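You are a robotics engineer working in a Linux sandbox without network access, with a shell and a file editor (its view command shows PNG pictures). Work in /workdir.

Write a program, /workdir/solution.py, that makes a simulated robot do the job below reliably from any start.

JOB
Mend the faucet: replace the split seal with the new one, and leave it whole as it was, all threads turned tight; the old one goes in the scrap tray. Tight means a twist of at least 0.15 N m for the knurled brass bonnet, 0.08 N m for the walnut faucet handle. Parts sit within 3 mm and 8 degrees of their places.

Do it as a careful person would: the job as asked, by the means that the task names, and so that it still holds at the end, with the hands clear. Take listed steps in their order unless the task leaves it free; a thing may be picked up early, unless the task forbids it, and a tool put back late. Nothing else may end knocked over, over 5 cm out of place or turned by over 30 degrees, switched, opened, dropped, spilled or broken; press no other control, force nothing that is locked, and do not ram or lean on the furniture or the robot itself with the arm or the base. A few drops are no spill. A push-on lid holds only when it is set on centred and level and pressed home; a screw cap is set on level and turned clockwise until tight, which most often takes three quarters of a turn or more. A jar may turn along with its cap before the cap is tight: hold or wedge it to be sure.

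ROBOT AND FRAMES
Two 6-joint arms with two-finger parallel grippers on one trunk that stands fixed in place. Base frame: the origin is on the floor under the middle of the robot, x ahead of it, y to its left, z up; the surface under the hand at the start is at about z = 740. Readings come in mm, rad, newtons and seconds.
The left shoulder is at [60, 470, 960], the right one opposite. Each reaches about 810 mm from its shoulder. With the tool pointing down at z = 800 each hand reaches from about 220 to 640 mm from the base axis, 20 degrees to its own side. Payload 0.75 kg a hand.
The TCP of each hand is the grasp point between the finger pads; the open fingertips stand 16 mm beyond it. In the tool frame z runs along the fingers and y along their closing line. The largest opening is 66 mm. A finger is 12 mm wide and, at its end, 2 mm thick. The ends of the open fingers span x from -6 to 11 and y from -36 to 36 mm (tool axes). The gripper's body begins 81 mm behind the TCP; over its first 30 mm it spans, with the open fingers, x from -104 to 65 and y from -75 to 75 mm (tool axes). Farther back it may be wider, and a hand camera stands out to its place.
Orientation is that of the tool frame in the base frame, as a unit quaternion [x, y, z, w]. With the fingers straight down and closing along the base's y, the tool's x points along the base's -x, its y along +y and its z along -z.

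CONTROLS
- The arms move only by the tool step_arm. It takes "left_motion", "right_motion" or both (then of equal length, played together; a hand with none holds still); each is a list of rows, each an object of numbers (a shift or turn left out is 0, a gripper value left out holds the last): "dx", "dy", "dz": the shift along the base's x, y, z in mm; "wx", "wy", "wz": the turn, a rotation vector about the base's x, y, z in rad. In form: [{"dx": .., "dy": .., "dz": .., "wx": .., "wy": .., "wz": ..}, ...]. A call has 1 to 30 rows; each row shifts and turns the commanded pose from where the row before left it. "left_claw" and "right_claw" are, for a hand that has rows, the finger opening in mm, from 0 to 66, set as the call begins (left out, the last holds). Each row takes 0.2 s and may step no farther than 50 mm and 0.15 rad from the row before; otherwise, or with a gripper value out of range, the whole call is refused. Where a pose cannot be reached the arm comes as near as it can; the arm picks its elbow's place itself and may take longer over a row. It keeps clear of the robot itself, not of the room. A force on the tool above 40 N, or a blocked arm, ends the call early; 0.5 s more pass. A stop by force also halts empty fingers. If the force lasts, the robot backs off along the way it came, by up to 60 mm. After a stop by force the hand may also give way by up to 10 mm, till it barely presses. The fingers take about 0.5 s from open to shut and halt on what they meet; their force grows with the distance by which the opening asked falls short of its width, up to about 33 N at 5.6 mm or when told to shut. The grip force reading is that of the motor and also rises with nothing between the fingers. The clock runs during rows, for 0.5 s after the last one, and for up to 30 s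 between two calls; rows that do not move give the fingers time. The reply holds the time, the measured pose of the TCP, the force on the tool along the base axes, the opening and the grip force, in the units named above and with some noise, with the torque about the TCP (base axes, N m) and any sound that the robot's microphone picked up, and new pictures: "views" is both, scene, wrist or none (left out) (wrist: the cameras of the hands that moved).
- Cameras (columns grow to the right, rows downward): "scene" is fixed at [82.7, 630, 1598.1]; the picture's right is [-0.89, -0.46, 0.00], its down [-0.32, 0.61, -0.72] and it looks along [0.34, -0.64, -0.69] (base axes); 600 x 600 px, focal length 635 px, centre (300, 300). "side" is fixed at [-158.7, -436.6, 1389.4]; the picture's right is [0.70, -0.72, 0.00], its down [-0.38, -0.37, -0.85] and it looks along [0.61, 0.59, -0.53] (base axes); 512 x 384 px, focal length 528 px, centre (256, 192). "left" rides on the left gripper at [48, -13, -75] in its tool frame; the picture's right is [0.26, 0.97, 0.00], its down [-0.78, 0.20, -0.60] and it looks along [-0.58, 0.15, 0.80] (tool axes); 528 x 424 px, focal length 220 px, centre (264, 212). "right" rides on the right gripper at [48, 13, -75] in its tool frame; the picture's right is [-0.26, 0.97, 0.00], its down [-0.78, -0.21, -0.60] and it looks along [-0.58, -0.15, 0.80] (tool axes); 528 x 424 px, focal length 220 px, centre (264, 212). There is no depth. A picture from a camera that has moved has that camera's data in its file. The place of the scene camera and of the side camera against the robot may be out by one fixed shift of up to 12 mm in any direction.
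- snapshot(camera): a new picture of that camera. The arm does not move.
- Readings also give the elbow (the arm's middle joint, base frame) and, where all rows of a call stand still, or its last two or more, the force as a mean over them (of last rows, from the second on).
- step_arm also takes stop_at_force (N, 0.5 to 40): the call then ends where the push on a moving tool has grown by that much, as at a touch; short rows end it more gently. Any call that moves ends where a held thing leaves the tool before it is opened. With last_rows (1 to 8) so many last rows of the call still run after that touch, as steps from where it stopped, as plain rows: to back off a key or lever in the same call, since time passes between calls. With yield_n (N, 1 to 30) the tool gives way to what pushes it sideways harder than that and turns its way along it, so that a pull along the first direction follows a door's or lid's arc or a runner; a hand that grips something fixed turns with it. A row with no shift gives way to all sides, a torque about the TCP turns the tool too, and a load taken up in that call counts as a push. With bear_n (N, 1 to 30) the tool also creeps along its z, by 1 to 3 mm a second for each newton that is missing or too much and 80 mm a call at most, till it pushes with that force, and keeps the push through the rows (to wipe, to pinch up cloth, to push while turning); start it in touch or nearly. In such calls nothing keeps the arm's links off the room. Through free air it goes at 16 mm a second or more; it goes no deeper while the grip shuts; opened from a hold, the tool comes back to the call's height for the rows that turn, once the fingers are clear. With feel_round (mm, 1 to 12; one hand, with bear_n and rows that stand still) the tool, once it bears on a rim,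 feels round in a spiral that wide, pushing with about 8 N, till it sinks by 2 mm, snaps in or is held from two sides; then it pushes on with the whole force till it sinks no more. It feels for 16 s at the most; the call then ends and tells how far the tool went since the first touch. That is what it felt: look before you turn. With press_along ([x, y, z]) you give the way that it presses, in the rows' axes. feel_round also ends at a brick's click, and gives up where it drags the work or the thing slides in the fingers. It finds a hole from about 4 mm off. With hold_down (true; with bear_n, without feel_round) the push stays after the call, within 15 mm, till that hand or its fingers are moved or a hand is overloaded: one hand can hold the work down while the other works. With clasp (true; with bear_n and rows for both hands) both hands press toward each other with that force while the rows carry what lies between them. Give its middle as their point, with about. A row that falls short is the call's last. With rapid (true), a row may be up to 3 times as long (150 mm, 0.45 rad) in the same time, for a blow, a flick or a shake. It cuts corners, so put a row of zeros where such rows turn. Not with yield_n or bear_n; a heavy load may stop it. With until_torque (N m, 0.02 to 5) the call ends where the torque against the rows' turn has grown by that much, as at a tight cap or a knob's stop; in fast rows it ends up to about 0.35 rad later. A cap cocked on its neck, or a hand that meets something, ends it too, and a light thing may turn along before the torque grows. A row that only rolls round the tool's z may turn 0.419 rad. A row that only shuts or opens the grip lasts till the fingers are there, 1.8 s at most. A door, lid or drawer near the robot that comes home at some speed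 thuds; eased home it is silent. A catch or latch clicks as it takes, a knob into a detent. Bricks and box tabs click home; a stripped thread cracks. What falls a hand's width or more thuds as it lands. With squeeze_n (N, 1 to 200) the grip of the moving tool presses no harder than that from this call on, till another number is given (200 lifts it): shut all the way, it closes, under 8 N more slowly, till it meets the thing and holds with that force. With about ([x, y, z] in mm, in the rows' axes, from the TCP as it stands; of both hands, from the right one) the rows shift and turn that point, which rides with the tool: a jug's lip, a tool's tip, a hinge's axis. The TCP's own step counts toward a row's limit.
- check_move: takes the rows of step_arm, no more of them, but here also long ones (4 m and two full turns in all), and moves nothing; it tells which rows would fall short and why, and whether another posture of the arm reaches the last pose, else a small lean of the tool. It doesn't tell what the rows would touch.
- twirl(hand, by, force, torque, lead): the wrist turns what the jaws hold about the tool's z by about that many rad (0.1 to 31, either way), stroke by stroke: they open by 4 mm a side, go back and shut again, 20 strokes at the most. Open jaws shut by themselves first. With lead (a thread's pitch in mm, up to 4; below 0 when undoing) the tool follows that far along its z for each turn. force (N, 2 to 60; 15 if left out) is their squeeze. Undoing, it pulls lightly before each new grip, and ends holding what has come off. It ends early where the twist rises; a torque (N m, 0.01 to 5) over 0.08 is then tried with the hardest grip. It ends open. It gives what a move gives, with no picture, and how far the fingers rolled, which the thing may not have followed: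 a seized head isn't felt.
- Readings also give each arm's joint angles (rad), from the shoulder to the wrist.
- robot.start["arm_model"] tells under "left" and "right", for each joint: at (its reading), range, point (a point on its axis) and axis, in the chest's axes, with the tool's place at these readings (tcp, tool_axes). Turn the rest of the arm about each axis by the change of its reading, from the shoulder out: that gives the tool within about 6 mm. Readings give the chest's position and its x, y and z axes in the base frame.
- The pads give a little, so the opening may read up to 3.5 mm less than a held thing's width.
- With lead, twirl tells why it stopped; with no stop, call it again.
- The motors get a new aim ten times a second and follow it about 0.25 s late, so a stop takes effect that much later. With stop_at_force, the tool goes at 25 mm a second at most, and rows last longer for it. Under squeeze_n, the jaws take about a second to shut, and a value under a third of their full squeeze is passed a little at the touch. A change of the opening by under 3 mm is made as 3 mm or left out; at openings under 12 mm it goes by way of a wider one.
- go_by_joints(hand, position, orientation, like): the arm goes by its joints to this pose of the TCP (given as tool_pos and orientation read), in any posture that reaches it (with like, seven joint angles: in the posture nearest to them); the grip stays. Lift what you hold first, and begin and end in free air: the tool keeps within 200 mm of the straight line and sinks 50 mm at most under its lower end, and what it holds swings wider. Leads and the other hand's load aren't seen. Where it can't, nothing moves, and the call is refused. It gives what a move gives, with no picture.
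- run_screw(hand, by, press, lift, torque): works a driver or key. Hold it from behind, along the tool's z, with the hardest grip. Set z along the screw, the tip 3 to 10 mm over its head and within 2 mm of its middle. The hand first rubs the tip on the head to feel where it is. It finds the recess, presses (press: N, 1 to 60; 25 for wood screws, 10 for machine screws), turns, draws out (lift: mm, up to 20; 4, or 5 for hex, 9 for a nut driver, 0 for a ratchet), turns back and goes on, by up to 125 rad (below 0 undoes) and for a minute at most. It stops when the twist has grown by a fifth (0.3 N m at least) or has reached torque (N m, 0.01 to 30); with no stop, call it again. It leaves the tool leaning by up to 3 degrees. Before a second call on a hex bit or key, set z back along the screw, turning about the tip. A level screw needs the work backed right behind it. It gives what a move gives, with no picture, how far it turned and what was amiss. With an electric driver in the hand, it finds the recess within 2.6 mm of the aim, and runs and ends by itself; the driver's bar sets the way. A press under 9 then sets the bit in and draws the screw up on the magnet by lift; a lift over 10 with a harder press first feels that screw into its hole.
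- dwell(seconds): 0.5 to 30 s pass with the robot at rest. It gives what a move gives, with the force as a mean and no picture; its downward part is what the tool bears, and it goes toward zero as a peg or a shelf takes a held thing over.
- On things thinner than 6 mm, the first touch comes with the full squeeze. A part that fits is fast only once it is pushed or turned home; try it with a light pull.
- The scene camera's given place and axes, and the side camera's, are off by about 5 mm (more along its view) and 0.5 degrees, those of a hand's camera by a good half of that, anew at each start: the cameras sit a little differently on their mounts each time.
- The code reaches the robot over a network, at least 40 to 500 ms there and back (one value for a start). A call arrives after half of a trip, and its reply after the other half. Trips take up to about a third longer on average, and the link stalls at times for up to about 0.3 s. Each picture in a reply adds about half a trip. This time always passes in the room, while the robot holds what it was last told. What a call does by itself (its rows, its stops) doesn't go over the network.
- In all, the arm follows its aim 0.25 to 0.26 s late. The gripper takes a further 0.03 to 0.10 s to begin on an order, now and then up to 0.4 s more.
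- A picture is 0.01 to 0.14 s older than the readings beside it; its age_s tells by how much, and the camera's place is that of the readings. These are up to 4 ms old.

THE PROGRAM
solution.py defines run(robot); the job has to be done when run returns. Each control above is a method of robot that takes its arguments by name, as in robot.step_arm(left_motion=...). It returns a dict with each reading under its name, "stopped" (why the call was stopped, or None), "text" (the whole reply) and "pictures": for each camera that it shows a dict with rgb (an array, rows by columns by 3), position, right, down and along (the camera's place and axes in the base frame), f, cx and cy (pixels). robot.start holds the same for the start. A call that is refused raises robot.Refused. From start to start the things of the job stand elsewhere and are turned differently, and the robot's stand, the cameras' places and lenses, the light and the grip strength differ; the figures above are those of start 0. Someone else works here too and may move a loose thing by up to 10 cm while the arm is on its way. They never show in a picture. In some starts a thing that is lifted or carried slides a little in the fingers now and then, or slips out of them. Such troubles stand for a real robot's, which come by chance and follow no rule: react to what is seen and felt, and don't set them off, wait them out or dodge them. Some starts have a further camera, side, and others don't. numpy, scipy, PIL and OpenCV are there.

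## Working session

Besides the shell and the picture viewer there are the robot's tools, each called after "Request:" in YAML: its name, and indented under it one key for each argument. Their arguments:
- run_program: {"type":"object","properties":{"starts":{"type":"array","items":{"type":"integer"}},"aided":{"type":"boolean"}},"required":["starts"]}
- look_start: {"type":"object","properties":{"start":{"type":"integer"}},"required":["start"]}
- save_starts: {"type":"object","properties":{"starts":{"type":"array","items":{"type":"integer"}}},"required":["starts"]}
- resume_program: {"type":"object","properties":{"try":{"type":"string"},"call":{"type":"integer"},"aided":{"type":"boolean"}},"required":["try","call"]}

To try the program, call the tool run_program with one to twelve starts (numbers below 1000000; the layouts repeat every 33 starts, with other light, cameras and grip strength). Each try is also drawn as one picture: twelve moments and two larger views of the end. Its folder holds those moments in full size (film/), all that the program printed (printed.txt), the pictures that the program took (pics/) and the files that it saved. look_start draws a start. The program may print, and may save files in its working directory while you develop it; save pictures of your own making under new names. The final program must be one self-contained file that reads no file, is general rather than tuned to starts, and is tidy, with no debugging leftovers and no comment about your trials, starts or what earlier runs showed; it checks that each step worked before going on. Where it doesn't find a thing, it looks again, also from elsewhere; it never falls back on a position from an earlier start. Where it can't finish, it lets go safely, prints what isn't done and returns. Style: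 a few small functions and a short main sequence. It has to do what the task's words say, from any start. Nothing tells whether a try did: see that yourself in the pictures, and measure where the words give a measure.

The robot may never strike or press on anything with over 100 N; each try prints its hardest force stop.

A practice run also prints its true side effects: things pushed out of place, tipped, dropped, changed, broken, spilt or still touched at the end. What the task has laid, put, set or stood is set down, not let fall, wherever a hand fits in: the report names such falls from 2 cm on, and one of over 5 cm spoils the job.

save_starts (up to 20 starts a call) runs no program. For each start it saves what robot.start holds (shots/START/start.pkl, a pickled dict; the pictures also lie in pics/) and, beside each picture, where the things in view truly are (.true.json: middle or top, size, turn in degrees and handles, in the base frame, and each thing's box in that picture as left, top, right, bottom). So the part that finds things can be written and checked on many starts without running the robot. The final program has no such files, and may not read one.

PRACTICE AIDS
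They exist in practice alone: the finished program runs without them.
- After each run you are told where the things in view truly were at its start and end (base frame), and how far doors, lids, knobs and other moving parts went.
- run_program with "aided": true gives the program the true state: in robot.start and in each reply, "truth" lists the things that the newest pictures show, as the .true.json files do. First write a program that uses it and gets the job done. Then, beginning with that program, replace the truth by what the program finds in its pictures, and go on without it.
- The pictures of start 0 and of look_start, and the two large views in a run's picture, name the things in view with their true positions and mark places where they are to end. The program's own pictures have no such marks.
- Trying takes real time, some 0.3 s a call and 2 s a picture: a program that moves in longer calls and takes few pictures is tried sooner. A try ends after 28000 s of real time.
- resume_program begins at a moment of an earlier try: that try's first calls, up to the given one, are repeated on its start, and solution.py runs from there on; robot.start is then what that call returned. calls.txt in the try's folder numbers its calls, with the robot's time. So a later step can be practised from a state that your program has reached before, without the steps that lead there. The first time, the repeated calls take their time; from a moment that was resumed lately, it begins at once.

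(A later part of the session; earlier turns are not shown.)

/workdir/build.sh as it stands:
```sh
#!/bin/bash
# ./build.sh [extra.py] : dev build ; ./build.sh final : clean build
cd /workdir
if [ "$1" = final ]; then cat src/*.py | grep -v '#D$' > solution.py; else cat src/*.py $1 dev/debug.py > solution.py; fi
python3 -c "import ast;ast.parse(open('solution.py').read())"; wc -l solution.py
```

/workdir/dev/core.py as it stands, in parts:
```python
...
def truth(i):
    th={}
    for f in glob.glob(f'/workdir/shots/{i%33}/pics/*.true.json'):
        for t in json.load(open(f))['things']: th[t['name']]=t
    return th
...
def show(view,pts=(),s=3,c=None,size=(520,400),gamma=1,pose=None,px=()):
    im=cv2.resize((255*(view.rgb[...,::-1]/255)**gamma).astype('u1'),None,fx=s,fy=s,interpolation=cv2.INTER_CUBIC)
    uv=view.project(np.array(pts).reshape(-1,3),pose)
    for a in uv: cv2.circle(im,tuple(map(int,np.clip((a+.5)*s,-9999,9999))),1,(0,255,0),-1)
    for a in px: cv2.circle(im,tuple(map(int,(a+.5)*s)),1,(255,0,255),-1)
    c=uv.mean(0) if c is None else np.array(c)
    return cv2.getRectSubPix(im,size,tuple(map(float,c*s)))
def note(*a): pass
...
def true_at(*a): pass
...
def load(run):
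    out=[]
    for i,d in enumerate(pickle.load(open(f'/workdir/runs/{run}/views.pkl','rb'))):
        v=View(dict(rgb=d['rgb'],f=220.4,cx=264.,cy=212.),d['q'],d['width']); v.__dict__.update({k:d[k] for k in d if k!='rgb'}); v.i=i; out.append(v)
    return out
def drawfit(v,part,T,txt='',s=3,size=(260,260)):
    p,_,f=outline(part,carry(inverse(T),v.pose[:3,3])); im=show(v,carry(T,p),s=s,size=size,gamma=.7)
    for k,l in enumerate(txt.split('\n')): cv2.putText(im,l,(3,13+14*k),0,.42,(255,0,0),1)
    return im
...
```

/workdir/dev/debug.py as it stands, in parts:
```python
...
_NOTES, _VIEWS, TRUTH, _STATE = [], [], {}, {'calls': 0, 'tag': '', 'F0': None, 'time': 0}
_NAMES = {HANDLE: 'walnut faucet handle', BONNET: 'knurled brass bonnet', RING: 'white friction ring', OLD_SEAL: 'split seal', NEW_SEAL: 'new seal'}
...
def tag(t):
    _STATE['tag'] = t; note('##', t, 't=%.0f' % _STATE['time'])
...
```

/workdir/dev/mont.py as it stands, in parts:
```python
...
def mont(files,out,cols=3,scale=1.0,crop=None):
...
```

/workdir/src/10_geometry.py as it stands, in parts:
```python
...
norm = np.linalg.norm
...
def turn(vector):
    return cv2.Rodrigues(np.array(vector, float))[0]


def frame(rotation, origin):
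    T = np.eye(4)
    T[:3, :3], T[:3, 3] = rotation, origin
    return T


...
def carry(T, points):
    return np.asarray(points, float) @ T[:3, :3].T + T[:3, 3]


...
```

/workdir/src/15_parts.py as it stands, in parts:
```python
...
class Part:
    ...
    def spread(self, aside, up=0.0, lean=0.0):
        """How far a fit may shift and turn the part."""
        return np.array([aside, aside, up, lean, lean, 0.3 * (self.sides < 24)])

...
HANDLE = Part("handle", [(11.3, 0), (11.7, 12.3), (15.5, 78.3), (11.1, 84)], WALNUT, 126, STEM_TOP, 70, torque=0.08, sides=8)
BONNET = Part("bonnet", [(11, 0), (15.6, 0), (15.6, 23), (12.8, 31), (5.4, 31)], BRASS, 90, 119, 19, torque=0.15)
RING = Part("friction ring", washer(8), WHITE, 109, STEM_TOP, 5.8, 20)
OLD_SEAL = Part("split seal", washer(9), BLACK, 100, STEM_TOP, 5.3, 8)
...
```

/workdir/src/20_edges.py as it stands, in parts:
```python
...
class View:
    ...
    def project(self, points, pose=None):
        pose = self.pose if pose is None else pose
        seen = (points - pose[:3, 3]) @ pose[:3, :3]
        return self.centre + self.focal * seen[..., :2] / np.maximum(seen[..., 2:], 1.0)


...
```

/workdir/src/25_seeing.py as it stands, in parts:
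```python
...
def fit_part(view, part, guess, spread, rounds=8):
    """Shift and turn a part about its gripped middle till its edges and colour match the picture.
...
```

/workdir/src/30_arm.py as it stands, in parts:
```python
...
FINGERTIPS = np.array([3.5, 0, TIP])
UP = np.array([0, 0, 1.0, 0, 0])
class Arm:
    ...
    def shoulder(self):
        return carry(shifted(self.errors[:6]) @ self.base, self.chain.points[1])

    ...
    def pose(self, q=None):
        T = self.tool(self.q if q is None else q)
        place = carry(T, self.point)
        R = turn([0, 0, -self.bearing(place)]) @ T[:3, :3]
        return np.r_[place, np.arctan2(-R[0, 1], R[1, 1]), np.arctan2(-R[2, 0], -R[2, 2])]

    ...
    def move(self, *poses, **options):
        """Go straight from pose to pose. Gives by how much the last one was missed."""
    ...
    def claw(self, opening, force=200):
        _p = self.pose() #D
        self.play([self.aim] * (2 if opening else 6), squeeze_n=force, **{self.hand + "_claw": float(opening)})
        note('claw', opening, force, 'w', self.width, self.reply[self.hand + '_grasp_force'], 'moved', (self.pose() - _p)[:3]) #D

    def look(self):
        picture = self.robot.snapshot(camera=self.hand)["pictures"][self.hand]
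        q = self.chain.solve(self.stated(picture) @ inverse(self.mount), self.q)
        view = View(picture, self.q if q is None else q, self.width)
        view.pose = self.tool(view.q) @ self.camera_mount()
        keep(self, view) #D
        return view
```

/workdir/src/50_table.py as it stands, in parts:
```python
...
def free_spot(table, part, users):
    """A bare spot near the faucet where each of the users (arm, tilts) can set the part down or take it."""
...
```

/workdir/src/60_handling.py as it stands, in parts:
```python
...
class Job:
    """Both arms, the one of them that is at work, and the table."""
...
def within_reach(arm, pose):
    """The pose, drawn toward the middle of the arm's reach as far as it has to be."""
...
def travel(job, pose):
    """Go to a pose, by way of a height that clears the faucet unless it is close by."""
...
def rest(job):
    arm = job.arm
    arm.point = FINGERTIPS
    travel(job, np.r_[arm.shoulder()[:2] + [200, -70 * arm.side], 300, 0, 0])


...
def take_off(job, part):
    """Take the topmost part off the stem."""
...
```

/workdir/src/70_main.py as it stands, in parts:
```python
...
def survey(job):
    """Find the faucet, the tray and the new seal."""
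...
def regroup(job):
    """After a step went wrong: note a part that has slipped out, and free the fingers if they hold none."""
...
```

```bash
cd /workdir && cat dev/mont.py; cat > dev/an22.py <<'E'
import sys
from core import *
vs=load('025_start44')
ims=[]
for i in (61,62,63,64,65):
    v=vs[i]
    s,T=fit_part(v,HANDLE,frame(np.eye(3),[2,129,0]),HANDLE.spread(4))
    ims.append(drawfit(v,HANDLE,T,'%d %.2f'%(i,s),s=2,size=(400,400)))
vs=load('025_start40')
for v in vs[-5:]:
    ims.append(show(v,carry(v.tool,[v.point]),s=1,c=(264,212),size=(400,400)))
cv2.imwrite('v/a.png',np.vstack([np.hstack(ims[:5]),np.hstack(ims[5:])]))
E
python3 dev/an22.py; awk '$1>=320' runs/025_start40/notes.txt | grep -v "plate\|errors" | sed 's/way \[[^]]*\] //; s/dq \[[^]]*\] //; s/  */ /g; s/\[ /[/g' | cut -c1-200 | head -60
```

```text
import sys,cv2,numpy as np,glob,os
def mont(files,out,cols=3,scale=1.0,crop=None):
    ims=[]
    for f in files:
        im=cv2.imread(f) if isinstance(f,str) else f
        if crop: im=im[crop[1]:crop[3],crop[0]:crop[2]]
        im=cv2.resize(im,None,fx=scale,fy=scale,interpolation=cv2.INTER_CUBIC if scale>1 else cv2.INTER_AREA)
        if isinstance(f,str): cv2.putText(im,os.path.basename(f)[:-4],(3,14),0,.5,(0,255,0),1)
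        ims.append(im)
    h=max(i.shape[0] for i in ims); w=max(i.shape[1] for i in ims)
    ims=[cv2.copyMakeBorder(i,0,h-i.shape[0],0,w-i.shape[1],0) for i in ims]
    while len(ims)%cols: ims.append(ims[0]*0)
    cv2.imwrite(out,np.vstack([np.hstack(ims[r:r+cols]) for r in range(0,len(ims),cols)]))
if __name__=='__main__':
    import argparse
    p=argparse.ArgumentParser(); p.add_argument('files',nargs='+'); p.add_argument('-o',default='v/a.png'); p.add_argument('-c',type=int,default=3); p.add_argument('-s',type=float,default=1); p.add_argument('--crop',type=int,nargs=4)
    a=p.parse_args(); mont(a.files,a.o,a.c,a.s,a.crop)
320 move r [6. -248. -1. -1. 0.] miss [0.1 -1.2 -2.9] Fz 8.70 tw -0.10 w 16.80
320 set split seal [5.9 -246.8 1.9 -1.1 0. ] truly [4. -246. 4.]
322 claw 37.40 200 w 37.80 0.10 moved [-0.4 -0.4 -1.3]
323 move r [5.9 -246.8 49.9 -1.1 0. ] miss [1.8 1.3 2. ] Fz -7.50 tw -0.03 w 37.80
324 view 42 discard
324 find split seal guess [6. -248.] score 0.63 [5.2 -246.3 4. ] truly [4. -246. 4.]
324 ## pick new seal t=511
325 claw 37.40 200 w 37.80 0.00 moved [-0. 0. 0.1]
327 move r [100.7 -71.9 50. 0.4 0.7] miss [0.9 -0.3 2.6] Fz 4.00 tw 0.10 w 37.80
328 view 43 pick new seal
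328 find new seal guess [100.7 -71.9] score 0.76 [100.4 -72.7 0. ] truly [100. -72. 0.]
329 move r [100.4 -72.7 9. 0.4 0.7] miss [1.8 -0.2 2.7] Fz 7.10 tw 0.06 w 37.80
332 approach 1 [100.4 -72.7 0. 0.4 0.7] first [-0.4 1.2 0.5] miss [-0. 1.4 0.5] trim [1.9 0.3 -0.8 -0. -0.2 1.8] t 526.90
335 approach 2 [100.4 -72.7 0. 0.4 0.7] first [-0.7 0.5 -0.1] miss [-1.3 0.2 -0.4] trim [2.8 -0.5 1.3 0.1 -0.8 2. ] t 529.50
338 approach 3 [100.4 -72.7 0. 0.4 0.7] first [0.5 0.1 0.3] miss [0.8 0.2 0.6] trim [2.4 -0.2 -0.5 -0.1 -0.3 2.1] t 532.10
339 view 44 pick new seal
339 find new seal guess [100.4 -72.7] score 0.71 [100.6 -72.5 0. ] truly [100. -72. 0.]
340 claw 0 8 w 17.00 5.30 moved [-0.2 1.3 1.6]
340 grip new seal point [9.2 -0. 19.1] wanted [8.2 0. 18.6] truly [99. -71. 1.]
341 move r [99.7 -73.2 28.7 0.3 0.7] miss [2.9 0.8 8.7] Fz -10.30 tw -0.08 w 17.00
342 view 45 pick new seal
342 hold new seal 0.70 [0.9 -0.1 1. ] at [97.1 -73.1 21. ] truly [97. -73. 21.] tilt 1
342 ## set new seal t=537
343 move r [-58. -116. 110. -0.4 0.7] miss [0.8 -0.9 -1.7] Fz 4.90 tw -0.00 w 17.00
344 view 46 set new seal
344 hold new seal 0.71 [0.6 -0.1 -0.4] at [-58.8 -114.2 111.2] truly [-60. -115. 111.] tilt 1
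344 free 0.34
344 TROUBLE the place for the new seal has changed truly [-60. -115. 111.] tilt 1
344 ## set new seal t=542
345 move r [-182. -180. 110. 1. 0.7] miss [-0.6 -0.8 -0.4] Fz 4.90 tw 0.08 w 17.00
346 view 47 set new seal
346 hold new seal 0.68 [0.2 -0.2 -0. ] at [-181.5 -179. 110.4] truly [-181. -180. 110.] tilt 1
346 free 0.35
346 TROUBLE the place for the new seal has changed truly [-181. -180. 110.] tilt 1
346 ## set new seal t=547
347 move r [-110. -168. 110. 0.7 0.7] miss [-1. -0.8 -1.2] Fz 5.10 tw 0.08 w 17.00
348 view 48 set new seal
348 hold new seal 0.69 [0.3 -0.3 -0.1] at [-109. -167. 111.3] truly [-110. -169. 111.] tilt 1
348 free 0.30
348 TROUBLE the place for the new seal has changed truly [-110. -169. 111.] tilt 1
348 ## set new seal t=551
349 move r [-190. -36. 110. 0.7 0.7] miss [0.7 -0.5 -1.5] Fz 3.90 tw 0.04 w 17.00
350 view 49 set new seal
350 hold new seal 0.70 [0.3 -0.3 -0.3] at [-190.9 -35. 111.4] truly [-191. -37. 112.]
350 free 0.32
350 TROUBLE the place for the new seal has changed truly [-191. -37. 112.]
350 ## set new seal t=556
351 move r [-106. -68. 110. -0.4 0.7] miss [-0.4 -0.6 -0.9] Fz 5.20 tw -0.08 w 17.00
352 view 50 set new seal
352 hold new seal 0.71 [0.2 -0.3 -0.1] at [-105.6 -67.4 110.7] truly [-108. -69. 111.]
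352 free 0.35
352 TROUBLE the place for the new seal has changed truly [-108. -69. 111.]
352 ## set new seal t=561
352 TROUBLE there is no room on the table for the new seal truly [-108. -69. 111.]
352 ## set new seal t=561
352 TROUBLE there is no room on the table for the new seal truly [-108. -69. 111.]
352 ## set new seal t=561
352 TROUBLE there is no room on the table for the new seal truly [-108. -69. 111.]
352 Traceback (most recent call last):
 File "solution.py", line 1326, in run
```

View /workdir/v/a.png

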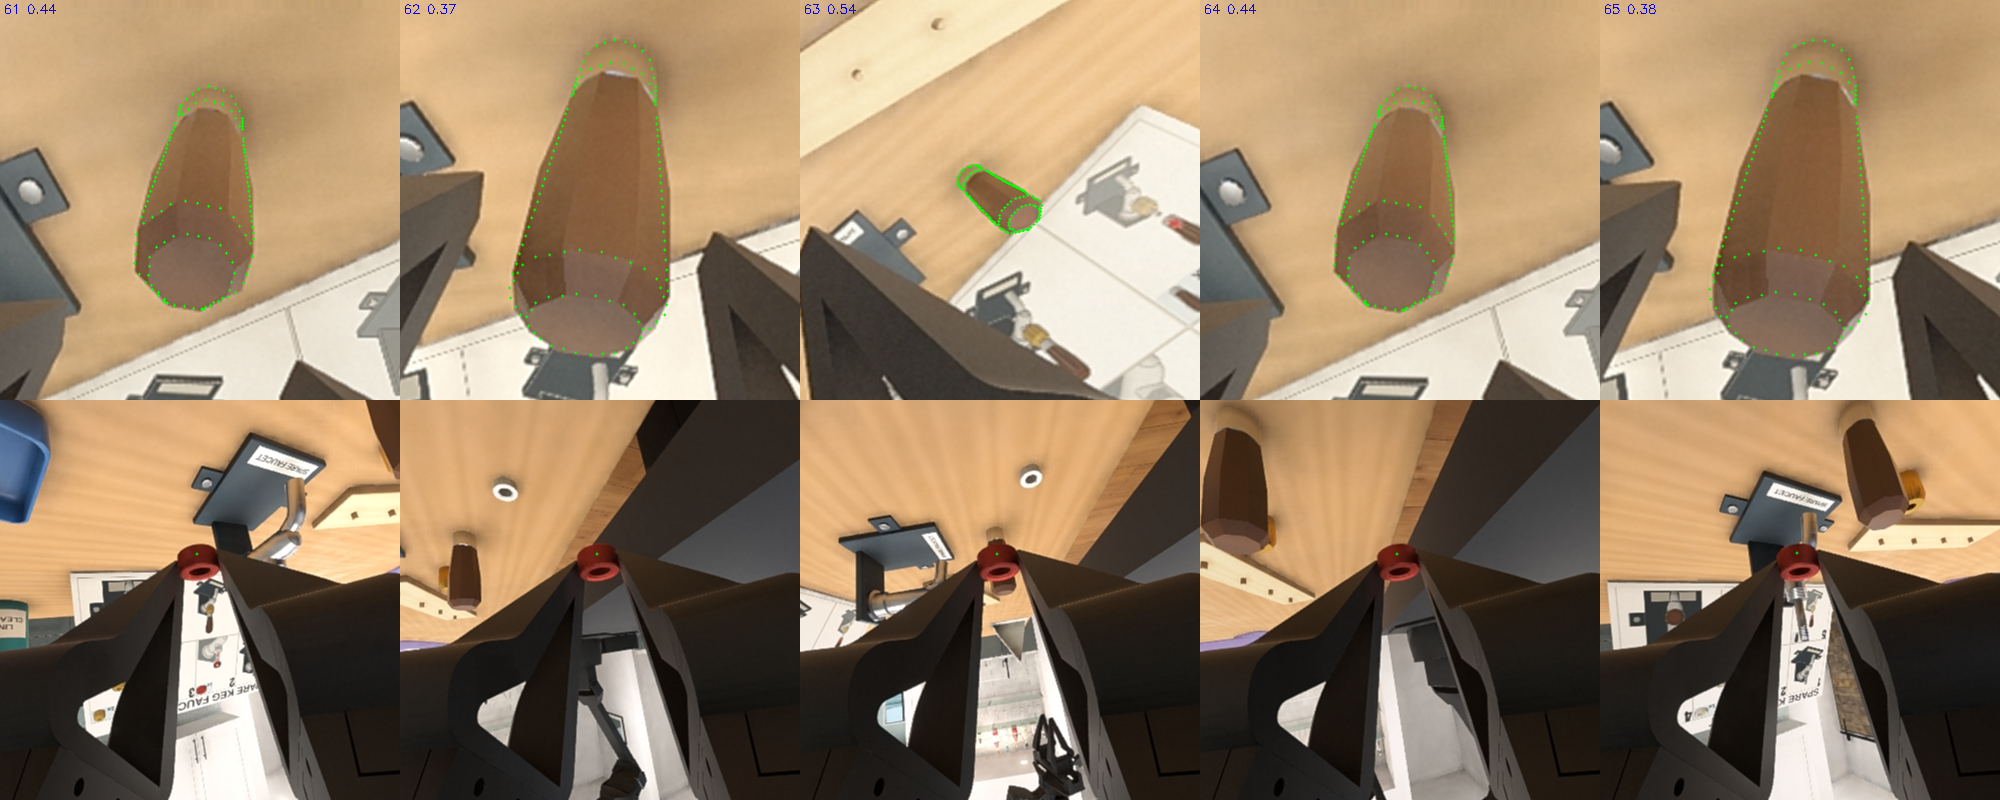

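```bash
cd /workdir && grep -l "left the tool" runs/*/notes.txt | while read f; do echo $f; grep "STOP.*left the tool" $f | cut -c1-190; done; cat > dev/an23.py <<'E'
from core import *
vs=load('025_start40')
for v in vs[-5:]:
    p=carry(v.tool,v.point)*[1,1,0]
    print(v.project(p))
vs=load('025_start62')
ims=[]
for v in vs:
    if v.tag=='seek bonnet' and len(ims)<8:
        ims.append(show(v,[[31,149,20]],s=3,size=(400,400)))
mont(ims,'v/a.png',4)
print(json.dumps([v for v in vs if 'knurled brass bonnet' in v.truth][-1].truth['knurled brass bonnet']))
print(json.dumps(vs[-1].truth['peg board']), vs[-1].F0)
E
python3 dev/an23.py
```

```text
runs/017_start0/notes.txt
114 STOP stopped in row 25 (left hand): the held thing left the tool; the commanded pose is now the measured one [-20.8 -17.7  92.6   1.5  -0. ] 0.00 | time_s: 311.5 left_tool_pos: [453.2, 9
125 STOP stopped in row 20 (left hand): the held thing left the tool; the commanded pose is now the measured one [-25.5  -4.2  93.1   0.9  -0. ] 0.00 | time_s: 335.3 left_tool_pos: [448.5, 1
158 STOP stopped in row 25 (left hand): the held thing left the tool; the commanded pose is now the measured one [-19.3 -17.5  95.1   1.5  -0. ] 0.00 | time_s: 403.3 left_tool_pos: [454.5, 9
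169 STOP stopped in row 25 (left hand): the held thing left the tool; the commanded pose is now the measured one [-20.3 -18.6  91.9   1.5  -0. ] 0.00 | time_s: 428.0 left_tool_pos: [453.3, 9
runs/017_start14/notes.txt
108 STOP stopped in row 25 (left hand): the held thing left the tool; the commanded pose is now the measured one [-19.7 -18.2  91.9   1.5  -0. ] 0.00 | time_s: 290.8 left_tool_pos: [453.7, 1
130 STOP stopped in row 20 (left hand): the held thing left the tool; the commanded pose is now the measured one [-25.   -6.7  94.7   0.9  -0. ] 0.00 | time_s: 338.3 left_tool_pos: [447.4, 1
runs/017_start16/notes.txt
461 STOP stopped in row 1 (left hand): the held thing left the tool; the commanded pose is now the measured one [12.3  1.3 90.2  1.   0. ] 0.00 | time_s: 1017.6 left_tool_pos: [442.2, 115.7,
472 STOP stopped in row 18 (left hand): the held thing left the tool; the commanded pose is now the measured one [-21.5  11.7  93.8   0.4  -0.1] 0.00 | time_s: 1041.2 left_tool_pos: [400.1, 
runs/017_start7/notes.txt
150 STOP stopped in row 18 (left hand): the held thing left the tool; the commanded pose is now the measured one [-23.9   6.3  95.    0.7  -0.1] 0.00 | time_s: 395.5 left_tool_pos: [398.4, 1
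161 STOP stopped in row 24 (left hand): the held thing left the tool; the commanded pose is now the measured one [-23.2 -14.5  91.3   1.5  -0. ] 0.00 | time_s: 419.7 left_tool_pos: [399.6, 9
runs/023_start9/notes.txt
49 STOP stopped in row 2 (left hand): the held thing left the tool; the commanded pose is now the measured one [  2.5  -1.  165.4   0.8   0. ] 0.00 | time_s: 81.5 left_tool_pos: [476.2, 214.
runs/025_start44/notes.txt
700 STOP stopped in row 3 (left hand): the held thing left the tool; the commanded pose is now the measured one [ -2.4 131.   29.3   0.    0.4] 0.00 | time_s: 949.2 left_tool_pos: [466.5, 19
runs/025_start57/notes.txt
285 STOP stopped in row 2 (left hand): the held thing left the tool; the commanded pose is now the measured one [ -1.5  -0.1 121.9   0.9   0.2] 9.60 | time_s: 559.4 left_tool_pos: [466.8, 64
runs/025_start59/notes.txt
295 STOP stopped in row 2 (left hand): the held thing left the tool; the commanded pose is now the measured one [  0.1   0.  132.2   0.9   0.2] 9.30 | time_s: 454.0 left_tool_pos: [469.9, 54
runs/025_start62/notes.txt
178 STOP stopped in row 19 (left hand): the held thing left the tool; the commanded pose is now the measured one [-56.7  75.7 164.1  -0.6   0. ] 0.00 | time_s: 328.2 left_tool_pos: [316.2, 1
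[228.2  -12.08]
[231.9   -8.45]
[231.   -11.26]
[230.29 -10.33]
[229.43  -8.18]
{"name": "knurled brass bonnet", "centre": [401.0, 209.0, 768.0], "size": [32.0, 32.0, 31.0], "yaw": -41.0, "tilt": 90, "foot_top_z": [748.0, 789.0], "call": 526}
{"name": "peg board", "centre": [375.0, 307.0, 751.0], "size": [250.0, 70.0, 22.0], "yaw": -88.0, "tilt": 0, "foot_top_z": [740.0, 762.0], "call": 526} [370.  60. 740.]
```

View /workdir/v/a.png

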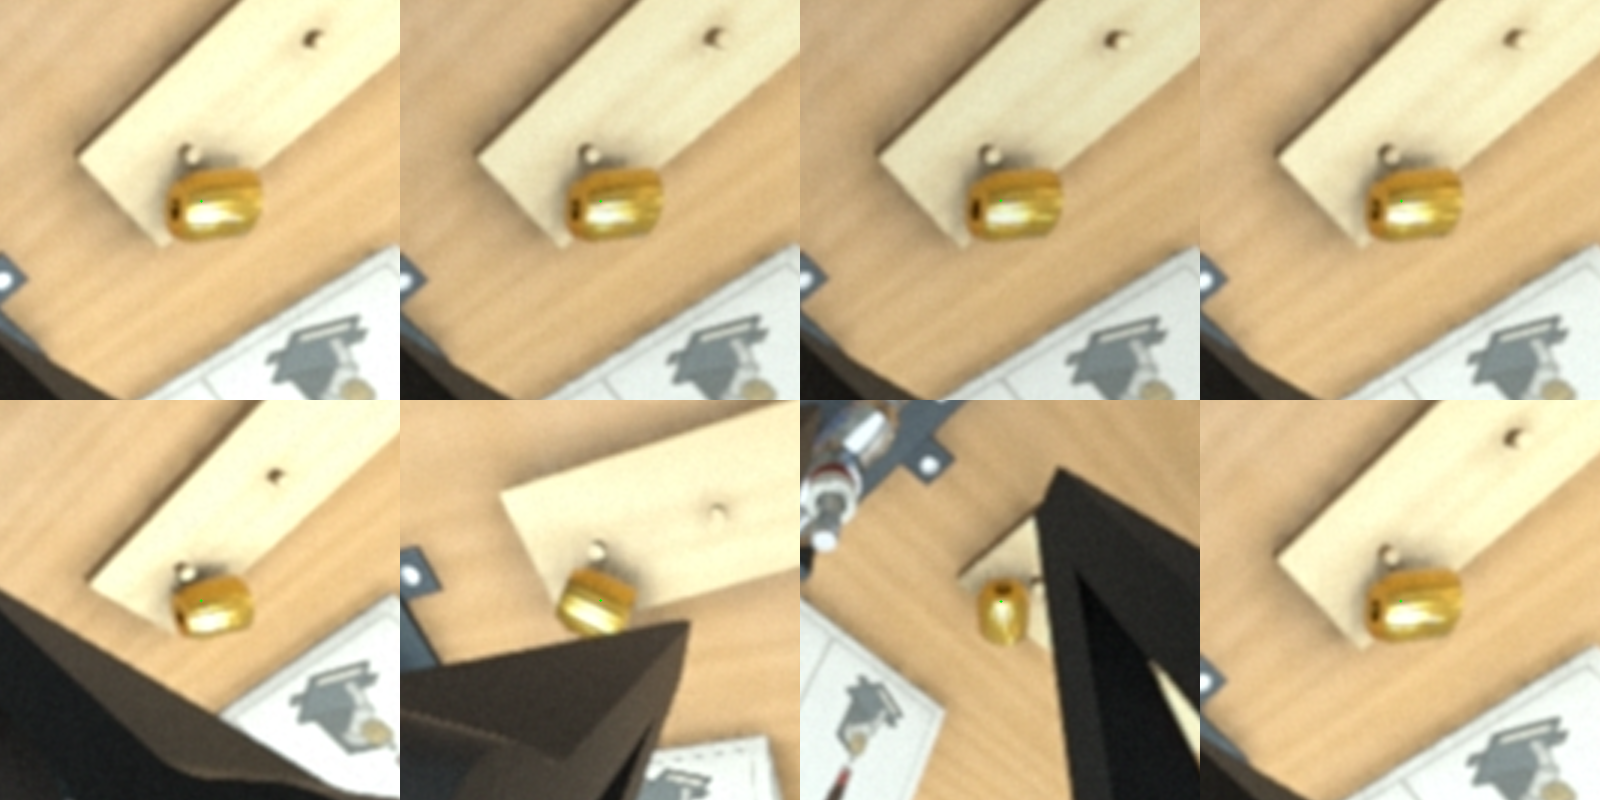

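View /workdir/runs/025_start62/film.png

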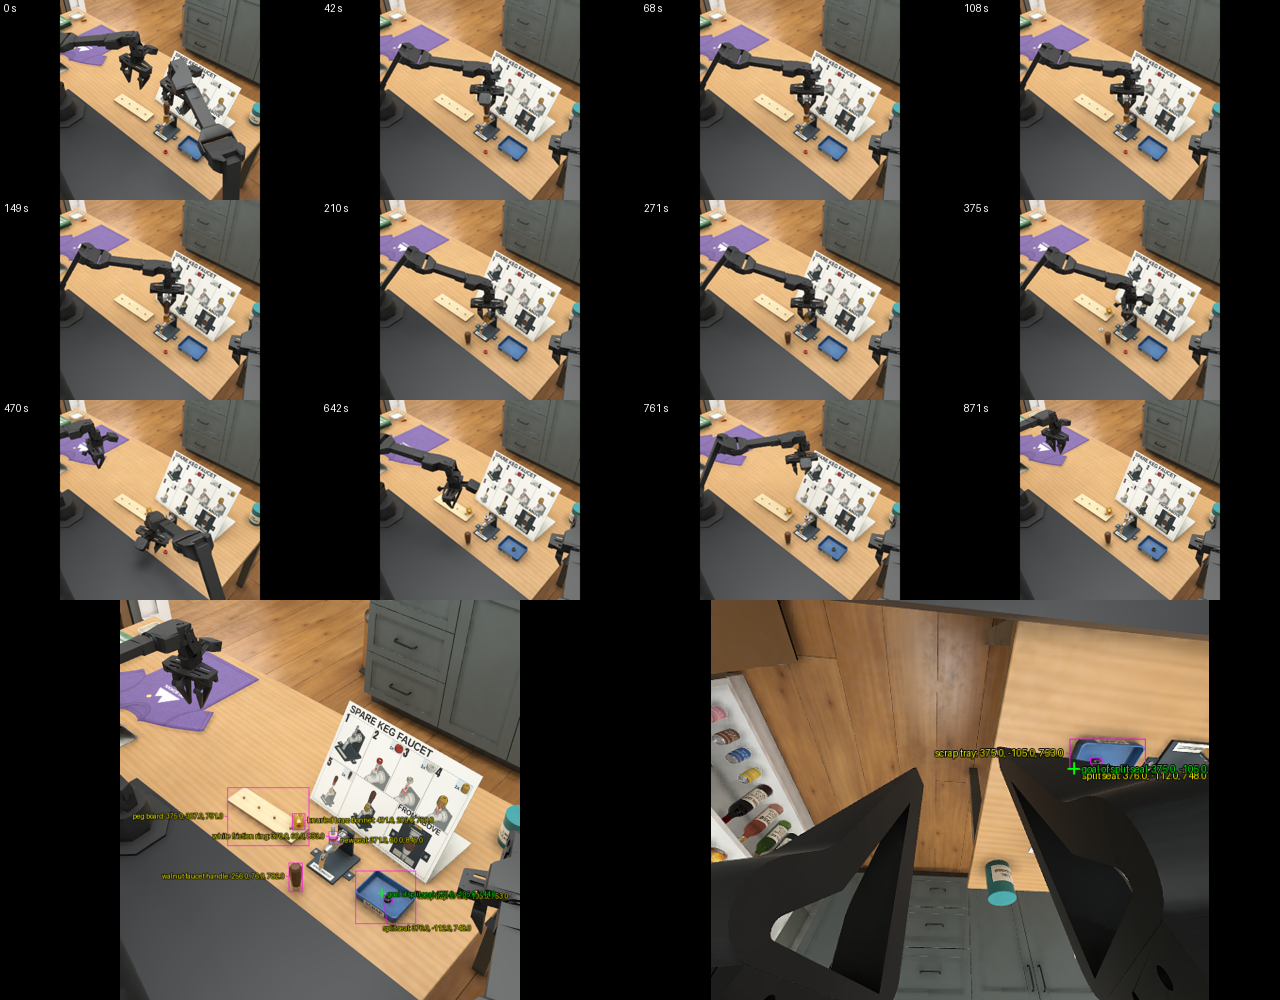

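```bash
cd /workdir; for s in 37 44 47 48 54 55 57 59 63 64; do echo "== $s"; f=runs/025_start$s/notes.txt; for p in bonnet handle; do n=$(grep -n "## on $p" $f | tail -1 | cut -d: -f1); [ -n "$n" ] && sed -n "$((n-9)),$((n-3))p" $f | grep -o "tw [-0-9.]*\|height [0-9.]* truly.*" | tr '\n' ' ' && echo; done; grep "on stem" $f | tail -4 | sed 's/  */ /g' | cut -d' ' -f4- | cut -c1-130; done
```

```text
== 37
tw -0.04 tw -0.09 height 90.00 truly [ 0.  0. 90.] tw 0.24 tw 0.31 tw 0.34 
tw -0.07 height 126.05 truly [  0.   0. 127.] tw 0.16 tw 0.01 tw 0.09 tw 0.24 
new seal [65. 64.3 61.9 40.3 30.7 23.9] [-0.2 -0.4 99.6] thought 100 truly [ 0. 0. 100.]
friction ring [60.2 60.7 57.3 42.2 31.5] [ -0.6 -0.1 110.4] thought 109 truly [ 0. 0. 109.]
bonnet [56.9 56.3 55.1 40.3] [-0.3 -0.3 90.2] thought 90.00 truly [ 0. 0. 90.]
handle [57. 54.3 36.7] [ -0.7 0.6 126. ] thought 126.05 truly [ 0. 0. 126.]
== 44
tw 0.02 tw 0.00 height 90.10 truly [ 0.  0. 90.] tw 0.37 
split seal [55.6 55.4 54.9 38. 29.2 17.4] [ -0. -0.2 100. ] thought 100 truly [ 0. 0. 100.]
new seal [64.3 64.6 63.7 40.8 30.5 30.9] [ -0.7 0.1 102.7] thought 100 truly [ 0. 0. 100.]
friction ring [57.4 59.9 56.5 44.3 32. ] [ -0.4 -0. 110.6] thought 109 truly [ 0. 0. 109.]
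bonnet [54.8 54.5 53.1 41. ] [ 0.2 -0.4 90.2] thought 90.10 truly [ 0. 0. 90.]
== 47
tw -0.01 tw -0.34 height 90.01 truly [ 0.  0. 90.] tw 0.26 tw 0.35 
tw -0.17 height 126.02 truly [  0.   0. 127.] tw 0.16 tw 0.22 tw 0.18 tw 0.25 
new seal [63.1 62.5 57.7 40.6 36.7 32.7] [-0. -0.2 98.3] thought 100 truly [ 0. 0. 100.]
friction ring [49.9 51.7 50.6 41.1 34.4] [ -0.3 0.6 113.1] thought 109 truly [ 0. 0. 109.]
bonnet [46.9 49.2 45.8 42.7] [ 2.7 0.1 94. ] thought 90.01 truly [ 0. 0. 90.]
handle [52.9 52.4 37.4] [ -2.4 0.7 125.9] thought 126.02 truly [ 0. 0. 126.]
== 48
tw -0.19 height 90.00 truly [ 0.  0. 90.] tw 0.18 tw 0.19 tw 0.28 tw 0.36 
tw -0.08 height 126.06 truly [  0.   0. 127.] tw 0.09 tw 0.13 tw 0.08 tw 0.29 
new seal [63.6 63.2 62.2 40. 31. 29. ] [ -0.5 -0.4 100.6] thought 100 truly [ 0. -1. 100.]
friction ring [57.5 59.4 46.1 44.5 38.7] [ -0.2 -0.1 111.7] thought 109 truly [ 0. -1. 109.]
bonnet [58.1 56.3 55.4 36.4] [ 0.3 0.3 90.2] thought 90.00 truly [ 0. 0. 90.]
handle [50.8 55.1 37. ] [ 4.3 -2.6 127.7] thought 126.06 truly [ 0. 0. 127.]
== 54
tw -0.03 tw -0.09 height 90.04 truly [ 0.  0. 90.] tw 0.34 
tw -0.15 height 126.09 truly [  0.   0. 127.] tw 0.01 tw 0.11 tw 0.10 tw 0.18 tw 0.33 
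new seal [65.3 66.3 64.7 32.5 32.6 32.8] [ -0.2 0.3 101.7] thought 100 truly [ 0. 0. 100.]
friction ring [57.5 57.9 45.2 45.3 34.1] [ -0.1 0.8 111.7] thought 109 truly [ 0. 0. 109.]
bonnet [57.8 57.7 52.7 42.6] [ 0.2 -0.2 90. ] thought 90.04 truly [ 0. 0. 90.]
handle [53.6 55.3 41.3] [ 2.9 -3.2 127.5] thought 126.09 truly [ 0. 0. 126.]
== 55
tw 0.05 tw -0.09 height 90.00 truly [ 0.  0. 90.] tw 0.23 tw 0.34 
tw -0.01 tw -0.17 height 126.04 truly [  0.   0. 126.] tw 0.18 tw 0.20 tw 0.29 
new seal [63.4 63.5 61.5 44.7 24.7 16.9] [ -0.5 0.2 101.4] thought 100 truly [ 0. 0. 100.]
friction ring [58.6 59.5 57.5 41.1 33.9] [ -0.6 -0.3 111.5] thought 109 truly [ 0. -1. 109.]
bonnet [55.3 53.3 53.3 37.6] [ 0.4 0.1 89.9] thought 90.00 truly [ 0. 0. 90.]
handle [52.3 54. 53.4] [ 4. -1.6 128.7] thought 126.04 truly [ 0. 0. 126.]
== 57
tw 0.01 tw -0.08 height 90.09 truly [ 0.  0. 90.] tw 0.33 
tw -0.10 height 126.00 truly [  0.   0. 126.] tw 0.18 tw 0.23 tw 0.20 tw 0.15 tw 0.27 
new seal [66.7 66.2 64.7 49.6 30.1 29.3] [ -0.4 -0.1 100.1] thought 100 truly [ 0. 0. 100.]
friction ring [60.8 60.9 59.1 39.5 32.3] [ -0.7 0.1 110.1] thought 109 truly [ -1. 0. 109.]
bonnet [54.5 54.2 50.8 41.4] [ 0.4 -0.3 89.6] thought 90.09 truly [ 0. 0. 90.]
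handle [51.3 53.5 33.8] [ -3. 2.1 126.1] thought 126.00 truly [ 0. 0. 126.]
== 59
tw -0.03 tw -0.19 height 90.00 truly [ 0.  0. 90.] tw 0.28 tw 0.41 
tw -0.14 height 126.04 truly [  0.   0. 127.] tw 0.07 tw 0.11 tw 0.19 tw 0.29 
new seal [61.8 61.5 60.1 36.9 26.4 22.6] [-0.2 -0.1 98. ] thought 100 truly [ -1. 0. 100.]
friction ring [52.8 54.1 54.5 39.4 35. ] [ -1.1 0.2 113.1] thought 109 truly [ -1. 0. 109.]
bonnet [55.9 54.4 49. 43.7] [ 0.6 -0.1 90.1] thought 90.00 truly [ 0. 0. 90.]
handle [53.7 54.2 43.6] [ 4.2 -1.8 127.9] thought 126.04 truly [ 0. 0. 126.]
== 63
tw 0.03 tw -0.10 height 90.15 truly [ 0.  0. 90.] tw 0.31 tw 0.32 
tw -0.15 height 126.00 truly [  0.   0. 126.] tw 0.15 tw 0.18 tw 0.19 tw 0.27 
new seal [61.3 60.3 57.5 37.3 28.6 28.9] [ 0.1 -0.2 99.9] thought 100 truly [ 0. 0. 100.]
friction ring [52.7 54.3 53.4 36.5 33.2] [ 0.2 1.1 111.3] thought 109 truly [ 0. 0. 109.]
bonnet [53.4 52.2 50.7 32.9] [ 0.4 -0.4 90.2] thought 90.15 truly [ 0. 0. 90.]
handle [47.8 52. 35.4] [ -2.4 2.8 127.1] thought 126.00 truly [ 0. 0. 126.]
== 64
tw -0.07 tw -0.31 height 90.00 truly [ 0.  0. 90.] tw 0.34 
tw -0.04 tw -0.14 height 126.00 truly [  0.   0. 127.] tw 0.24 tw 0.51 
new seal [64.3 64. 57.8 50.5 30.3 29. ] [-0.4 -0.6 99. ] thought 100 truly [ 0. -1. 100.]
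friction ring [58.3 59.7 45.2 38.4 39.5] [ -0.5 0.4 110.8] thought 109 truly [ 0. 0. 109.]
bonnet [51.7 52.2 49.5 42.6] [ 2. -0.8 92.5] thought 90.00 truly [ 0. 0. 90.]
handle [57.3 56.7 54.7] [ 0.3 0.1 126.2] thought 126.00 truly [ 0. 0. 126.]
```

```bash
cd /workdir && grep -n "handle" runs/024_start4/notes.txt | grep -v view | sed 's/  */ /g' | cut -c1-170 | sed -n '28,60p'; tail -5 runs/025_start48/calls.txt | cut -c1-200; cat dev/mock.py | head -80
```

```text
160:156 hold handle moved 0.45 [ 23.7 0.4 -20.7] lean -20.34 at [ 20.9 0.4 131.2] truly [ -1. -1. 152.] tilt 1
162:156 ## set handle t=257
165:158 hold handle stay 0.42 [-1.6 1.5 -0.2] lean 0.84 at [-115.5 5.1 112.7] truly [-115. 3. 133.] tilt 19
166:158 hold handle moved 0.47 [-2.5 1.3 8.4] lean -1.76 at [-116.3 5.8 121.2] truly [-115. 3. 133.] tilt 19
168:158 TROUBLE the place for the handle has changed truly [-115. 3. 133.] tilt 19
169:158 ## set handle t=261
172:160 hold handle stay 0.42 [0.6 1.3 0.1] lean 0.38 at [-101.6 87.7 112. ] truly [-101. 86. 133.] tilt 19
173:160 hold handle moved 0.42 [ 0.4 1.5 -0.8] lean 0.94 at [-101.5 87.9 111.2] truly [-101. 86. 133.] tilt 19
175:160 TROUBLE the place for the handle has changed truly [-101. 86. 133.] tilt 19
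176:160 ## set handle t=266
179:162 hold handle stay 0.38 [0.6 1.1 0.3] lean 0.18 at [-182. 55.1 110.9] truly [-182. 54. 132.] tilt 19
180:162 hold handle moved 0.42 [-3.6 1.4 -1.8] lean 4.11 at [-183.9 58.9 108.7] truly [-182. 54. 132.] tilt 19
182:162 TROUBLE the place for the handle has changed truly [-182. 54. 132.] tilt 19
183:162 ## set handle t=270
186:164 hold handle stay 0.40 [-1.9 0.9 0.8] lean 1.55 at [-187.3 -33. 111.8] truly [-186. -35. 132.] tilt 19
187:164 hold handle moved 0.40 [-4.5 0.8 0.4] lean 3.67 at [-188.5 -30.7 111.5] truly [-186. -35. 132.] tilt 19
189:164 TROUBLE the place for the handle has changed truly [-186. -35. 132.] tilt 19
190:164 ## set handle t=274
193:166 hold handle stay 0.40 [0.9 1.7 0.9] lean -0.10 at [-140. 164.2 112.5] truly [-139. 162. 131.] tilt 19
194:166 hold handle moved 0.42 [ 0.3 1.8 -4. ] lean 2.20 at [-140.4 164.7 107.6] truly [-139. 162. 131.] tilt 19
196:166 TROUBLE the place for the handle has changed truly [-139. 162. 131.] tilt 19
197:166 ## set handle t=280
200:168 hold handle stay 0.43 [ 2.3 2.2 -0.8] lean -1.91 at [ 3.9 304.7 110.7] truly [ 5. 303. 129.] tilt 17
201:168 hold handle moved 0.41 [2.2 1. 1.7] lean -3.02 at [ 3.5 303.6 113.1] truly [ 5. 303. 129.] tilt 17
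205:170 hold handle stay 0.40 [ 0.2 1.9 -0.2] lean -0.47 at [ 3.9 304.9 32. ] truly [ 5. 303. 51.] tilt 17
206:170 hold handle moved 0.42 [ 0.6 1.8 -0. ] lean -3.26 at [ 4.3 304.7 32.2] truly [ 5. 303. 51.] tilt 17
212:176 set handle [ 3.8 303.8 -7.5 -0. 0. ] truly [ 5. 304. 12.] tilt 16
216:180 find handle guess [ 2. 304.] score 0.33 [ 10.5 301. 0. ] truly [ 25. 298. -10.] tilt 85
217:180 find handle guess [ 10. 300.] score 0.33 [ 12.6 300.2 0. ] truly [ 25. 298. -10.] tilt 85
218:180 find handle guess [ 42. 244.] score 0.28 [ 49. 241.6 0. ] truly [ 25. 298. -10.] tilt 85
219:180 find handle guess [102. 440.] score 0.13 [108.6 445.2 0. ] truly [ 25. 298. -10.] tilt 85
937 1240.5 s step_arm
938 1242.5 s step_arm
939 1243.6 s step_arm
940 1243.7 s snapshot
941 1249.9 s step_arm
"""Kinematic dry run of the logic: no physics, no vision."""
import core,time,traceback
from core import *
LOG=[]
core.tag=lambda t: LOG.append(t)
def note(*a):
    if a[0] in('TROUBLE',): LOG.append('!!'+str(a[1]))
    if len(sys.argv)==2 and a[0] in('move','TROUBLE'): print(a[:3], traceback.format_exc()[-700:] if a[0]=='TROUBLE' else '')
    if a[0]=='stance': LOG.append('%.2f'%a[1])
core.note=note
class R:
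    class Refused(Exception): pass
    def __init__(s,i): s.start=pickle.load(open(f'/workdir/shots/{i}/start.pkl','rb'))
def play(s,aims,**o):
    s.aim=aims[-1]; s.q=s.goal; s.stopped=None; W['rows']+=len(aims)+3; W['calls']+=1
    c=o.get(s.hand+'_claw')
    if c is not None: s.width=c or (30 if W['opening']>45 else 18); W['opening']=c
    s.twist=0; s.push=0
    if 'until_torque' in o: s.stopped='t'; W['t']=1
    elif W.get('t'): s.twist=1; W['t']=0
    p=s.pose()
    if W.get('job') and W['job'].table:
        for q in aims:
            pts=carry(s.tool(q),hand_points(38)); 
            if pts[:,2].min()<-14: LOG.append('LOW')
Arm.play=play
Arm.swing=lambda s,aim:play(s,[aim])
class V:
    def __init__(s,a): s.q=a.q
Arm.look=lambda s:V(s)
def find_faucet(l,r):
    for a in(l,r): a.base=frame(np.eye(3),-W['F0'])
core.find_faucet=find_faucet
core.learn_from=lambda a,v:a.plate_views.append(v)
def ff(a,v): a.finger_view=1
core.fit_fingers=ff; core.fit_errors=lambda a:None
V.pose=None
def rect(t,m=0): return (np.abs((CELLS-(np.array(t['centre'])-W['F0']))@turn([0,0,np.radians(t['yaw'])]))[...,:2]<np.array(t['size'][:2])/2+m).all(-1)
def tray(v): t=W['th']['scrap tray']; return frame(turn([0,0,np.radians(t['yaw'])]),[*(np.array(t['centre'])-W['F0'])[:2],4])
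core.find_tray=tray
def add(s,views):
    if not s.votes.any():
        th=W['th']; B=CELLS+W['F0']; s.votes[:]=1
        things=[t for t in th.values() if 'centre' in t]
        s.votes[(B[...,0]<min(230,th['new seal']['centre'][0]-30))|(B[...,1]<min(th['scrap tray']['centre'][1]-85,th['new seal']['centre'][1]-30,-180))]=0
        s.votes[rect(th['scrap tray'],4)]=0
        if 'peg board' in th: s.votes[rect(th['peg board'],4)]=-1
        s.votes[(CELLS[...,0]>max(110,th['new seal']['centre'][0]-W['F0'][0]+70))&(abs(CELLS[...,1]-40)<210)&~rect(th['scrap tray'],40)]=-1
    return views
Table.add=add
def find(s,views,part):
    if part not in s.places: s.places[part]=(np.array(W['th']['new seal']['centre'])-W['F0'])*[1,1,0]
    return s.places[part]
Table.find=find
core.check_hold=lambda a:a.look()
core.see_on_stem=lambda j,p:0
core.from_above=lambda v,im,h:np.ones(PLATE.shape)*im
core.is_wood=lambda t:float(not LOG[-1].startswith('discard')); core.tones=lambda v:0; core.likeness=lambda v,c:1
_J=Job.__init__
def init(s,r): _J(s,r); W['job']=s
Job.__init__=init
core.print=lambda *a:None
for i in map(int,sys.argv[1:]) if sys.argv[1:] else range(33):
    th=truth(i); th.setdefault('scrap tray',dict(centre=th['scrap']['top'],size=[120,90],yaw=th['scrap']['yaw'])); W=dict(th=th,F0=np.array([*th[NAMES[HANDLE]]['centre'][:2],740]),rows=0,calls=0,opening=0); LOG.clear(); t0=time.time()
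    try: run(R(i))
    except Exception: LOG.append(traceback.format_exc()[-300:])
    short=[l for l in LOG if l[:2] in('!!','0.','se','su','LO') and l not in('set handle','set bonnet','set friction ring') or '\n' in l]
    print(i,W['F0'][:2],W['calls'],'%.0fs'%(time.time()-t0),' | '.join(short[1:]))
```

```bash
cd /workdir && cat > dev/e11.py <<'E'

def run(robot):
    job = Job(robot)
    survey(job)
    rnd = np.random.default_rng(int(abs(robot.start['left_tool_pos'][0]) * 1000 + abs(robot.start['right_tool_pos'][1]) * 10))
    arm = job.left
    for part in (HANDLE, BONNET, RING, OLD_SEAL):
        try:
            take_off(job, part)
        except Trouble as t:
            note('TROUBLE', t); regroup(job); continue
        spot = free_spot(job.table, part, [(arm, [arm.upright])])
        share = rnd.uniform(0.2, 1.0)
        tag('drop ' + part.name)
        arm.move(np.r_[spot[:2] * share, 162, 0, arm.upright])
        arm.claw(part.opening); arm.held = None
        arm.point = FINGERTIPS
        tag('fallen ' + part.name)
        for reach, bearing, yaw in ((380, 1.1, 0), (330, 0.5, 0), (500, 1.1, 1.6)):
            place = arm.shoulder() + turn([0, 0, -bearing * arm.side]) @ [reach, 0, 20]
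            travel(job, within_reach(arm, [*place, yaw * arm.side, 0]))
            arm.look()
        t = TRUTH[_NAMES[part]]
        note('DROPPED', part.name, 'from', spot[:2] * share, 'to', true_at(part))
        c = np.array(t['centre']) - _STATE['F0']
        if -30 < c[2] < 60 and t['call'] > _STATE['calls'] - 8 and norm(c[:2]) < 400:
            tag('close ' + part.name)
            for yaw in (-0.9, 0.9):
                travel(job, within_reach(arm, [c[0] + rnd.normal() * 8, c[1] + rnd.normal() * 8, 110 if norm(c[:2]) > 130 else 160, yaw, 0]))
                arm.look()
            job.table.places[part] = c * [1, 1, 0]
            travel(job, within_reach(arm, arm.pose() * [1, 1, 0, 0, 0] + 200 * UP))
    rest(job)
E
./build.sh dev/e11.py
```

```text
1366 solution.py
```

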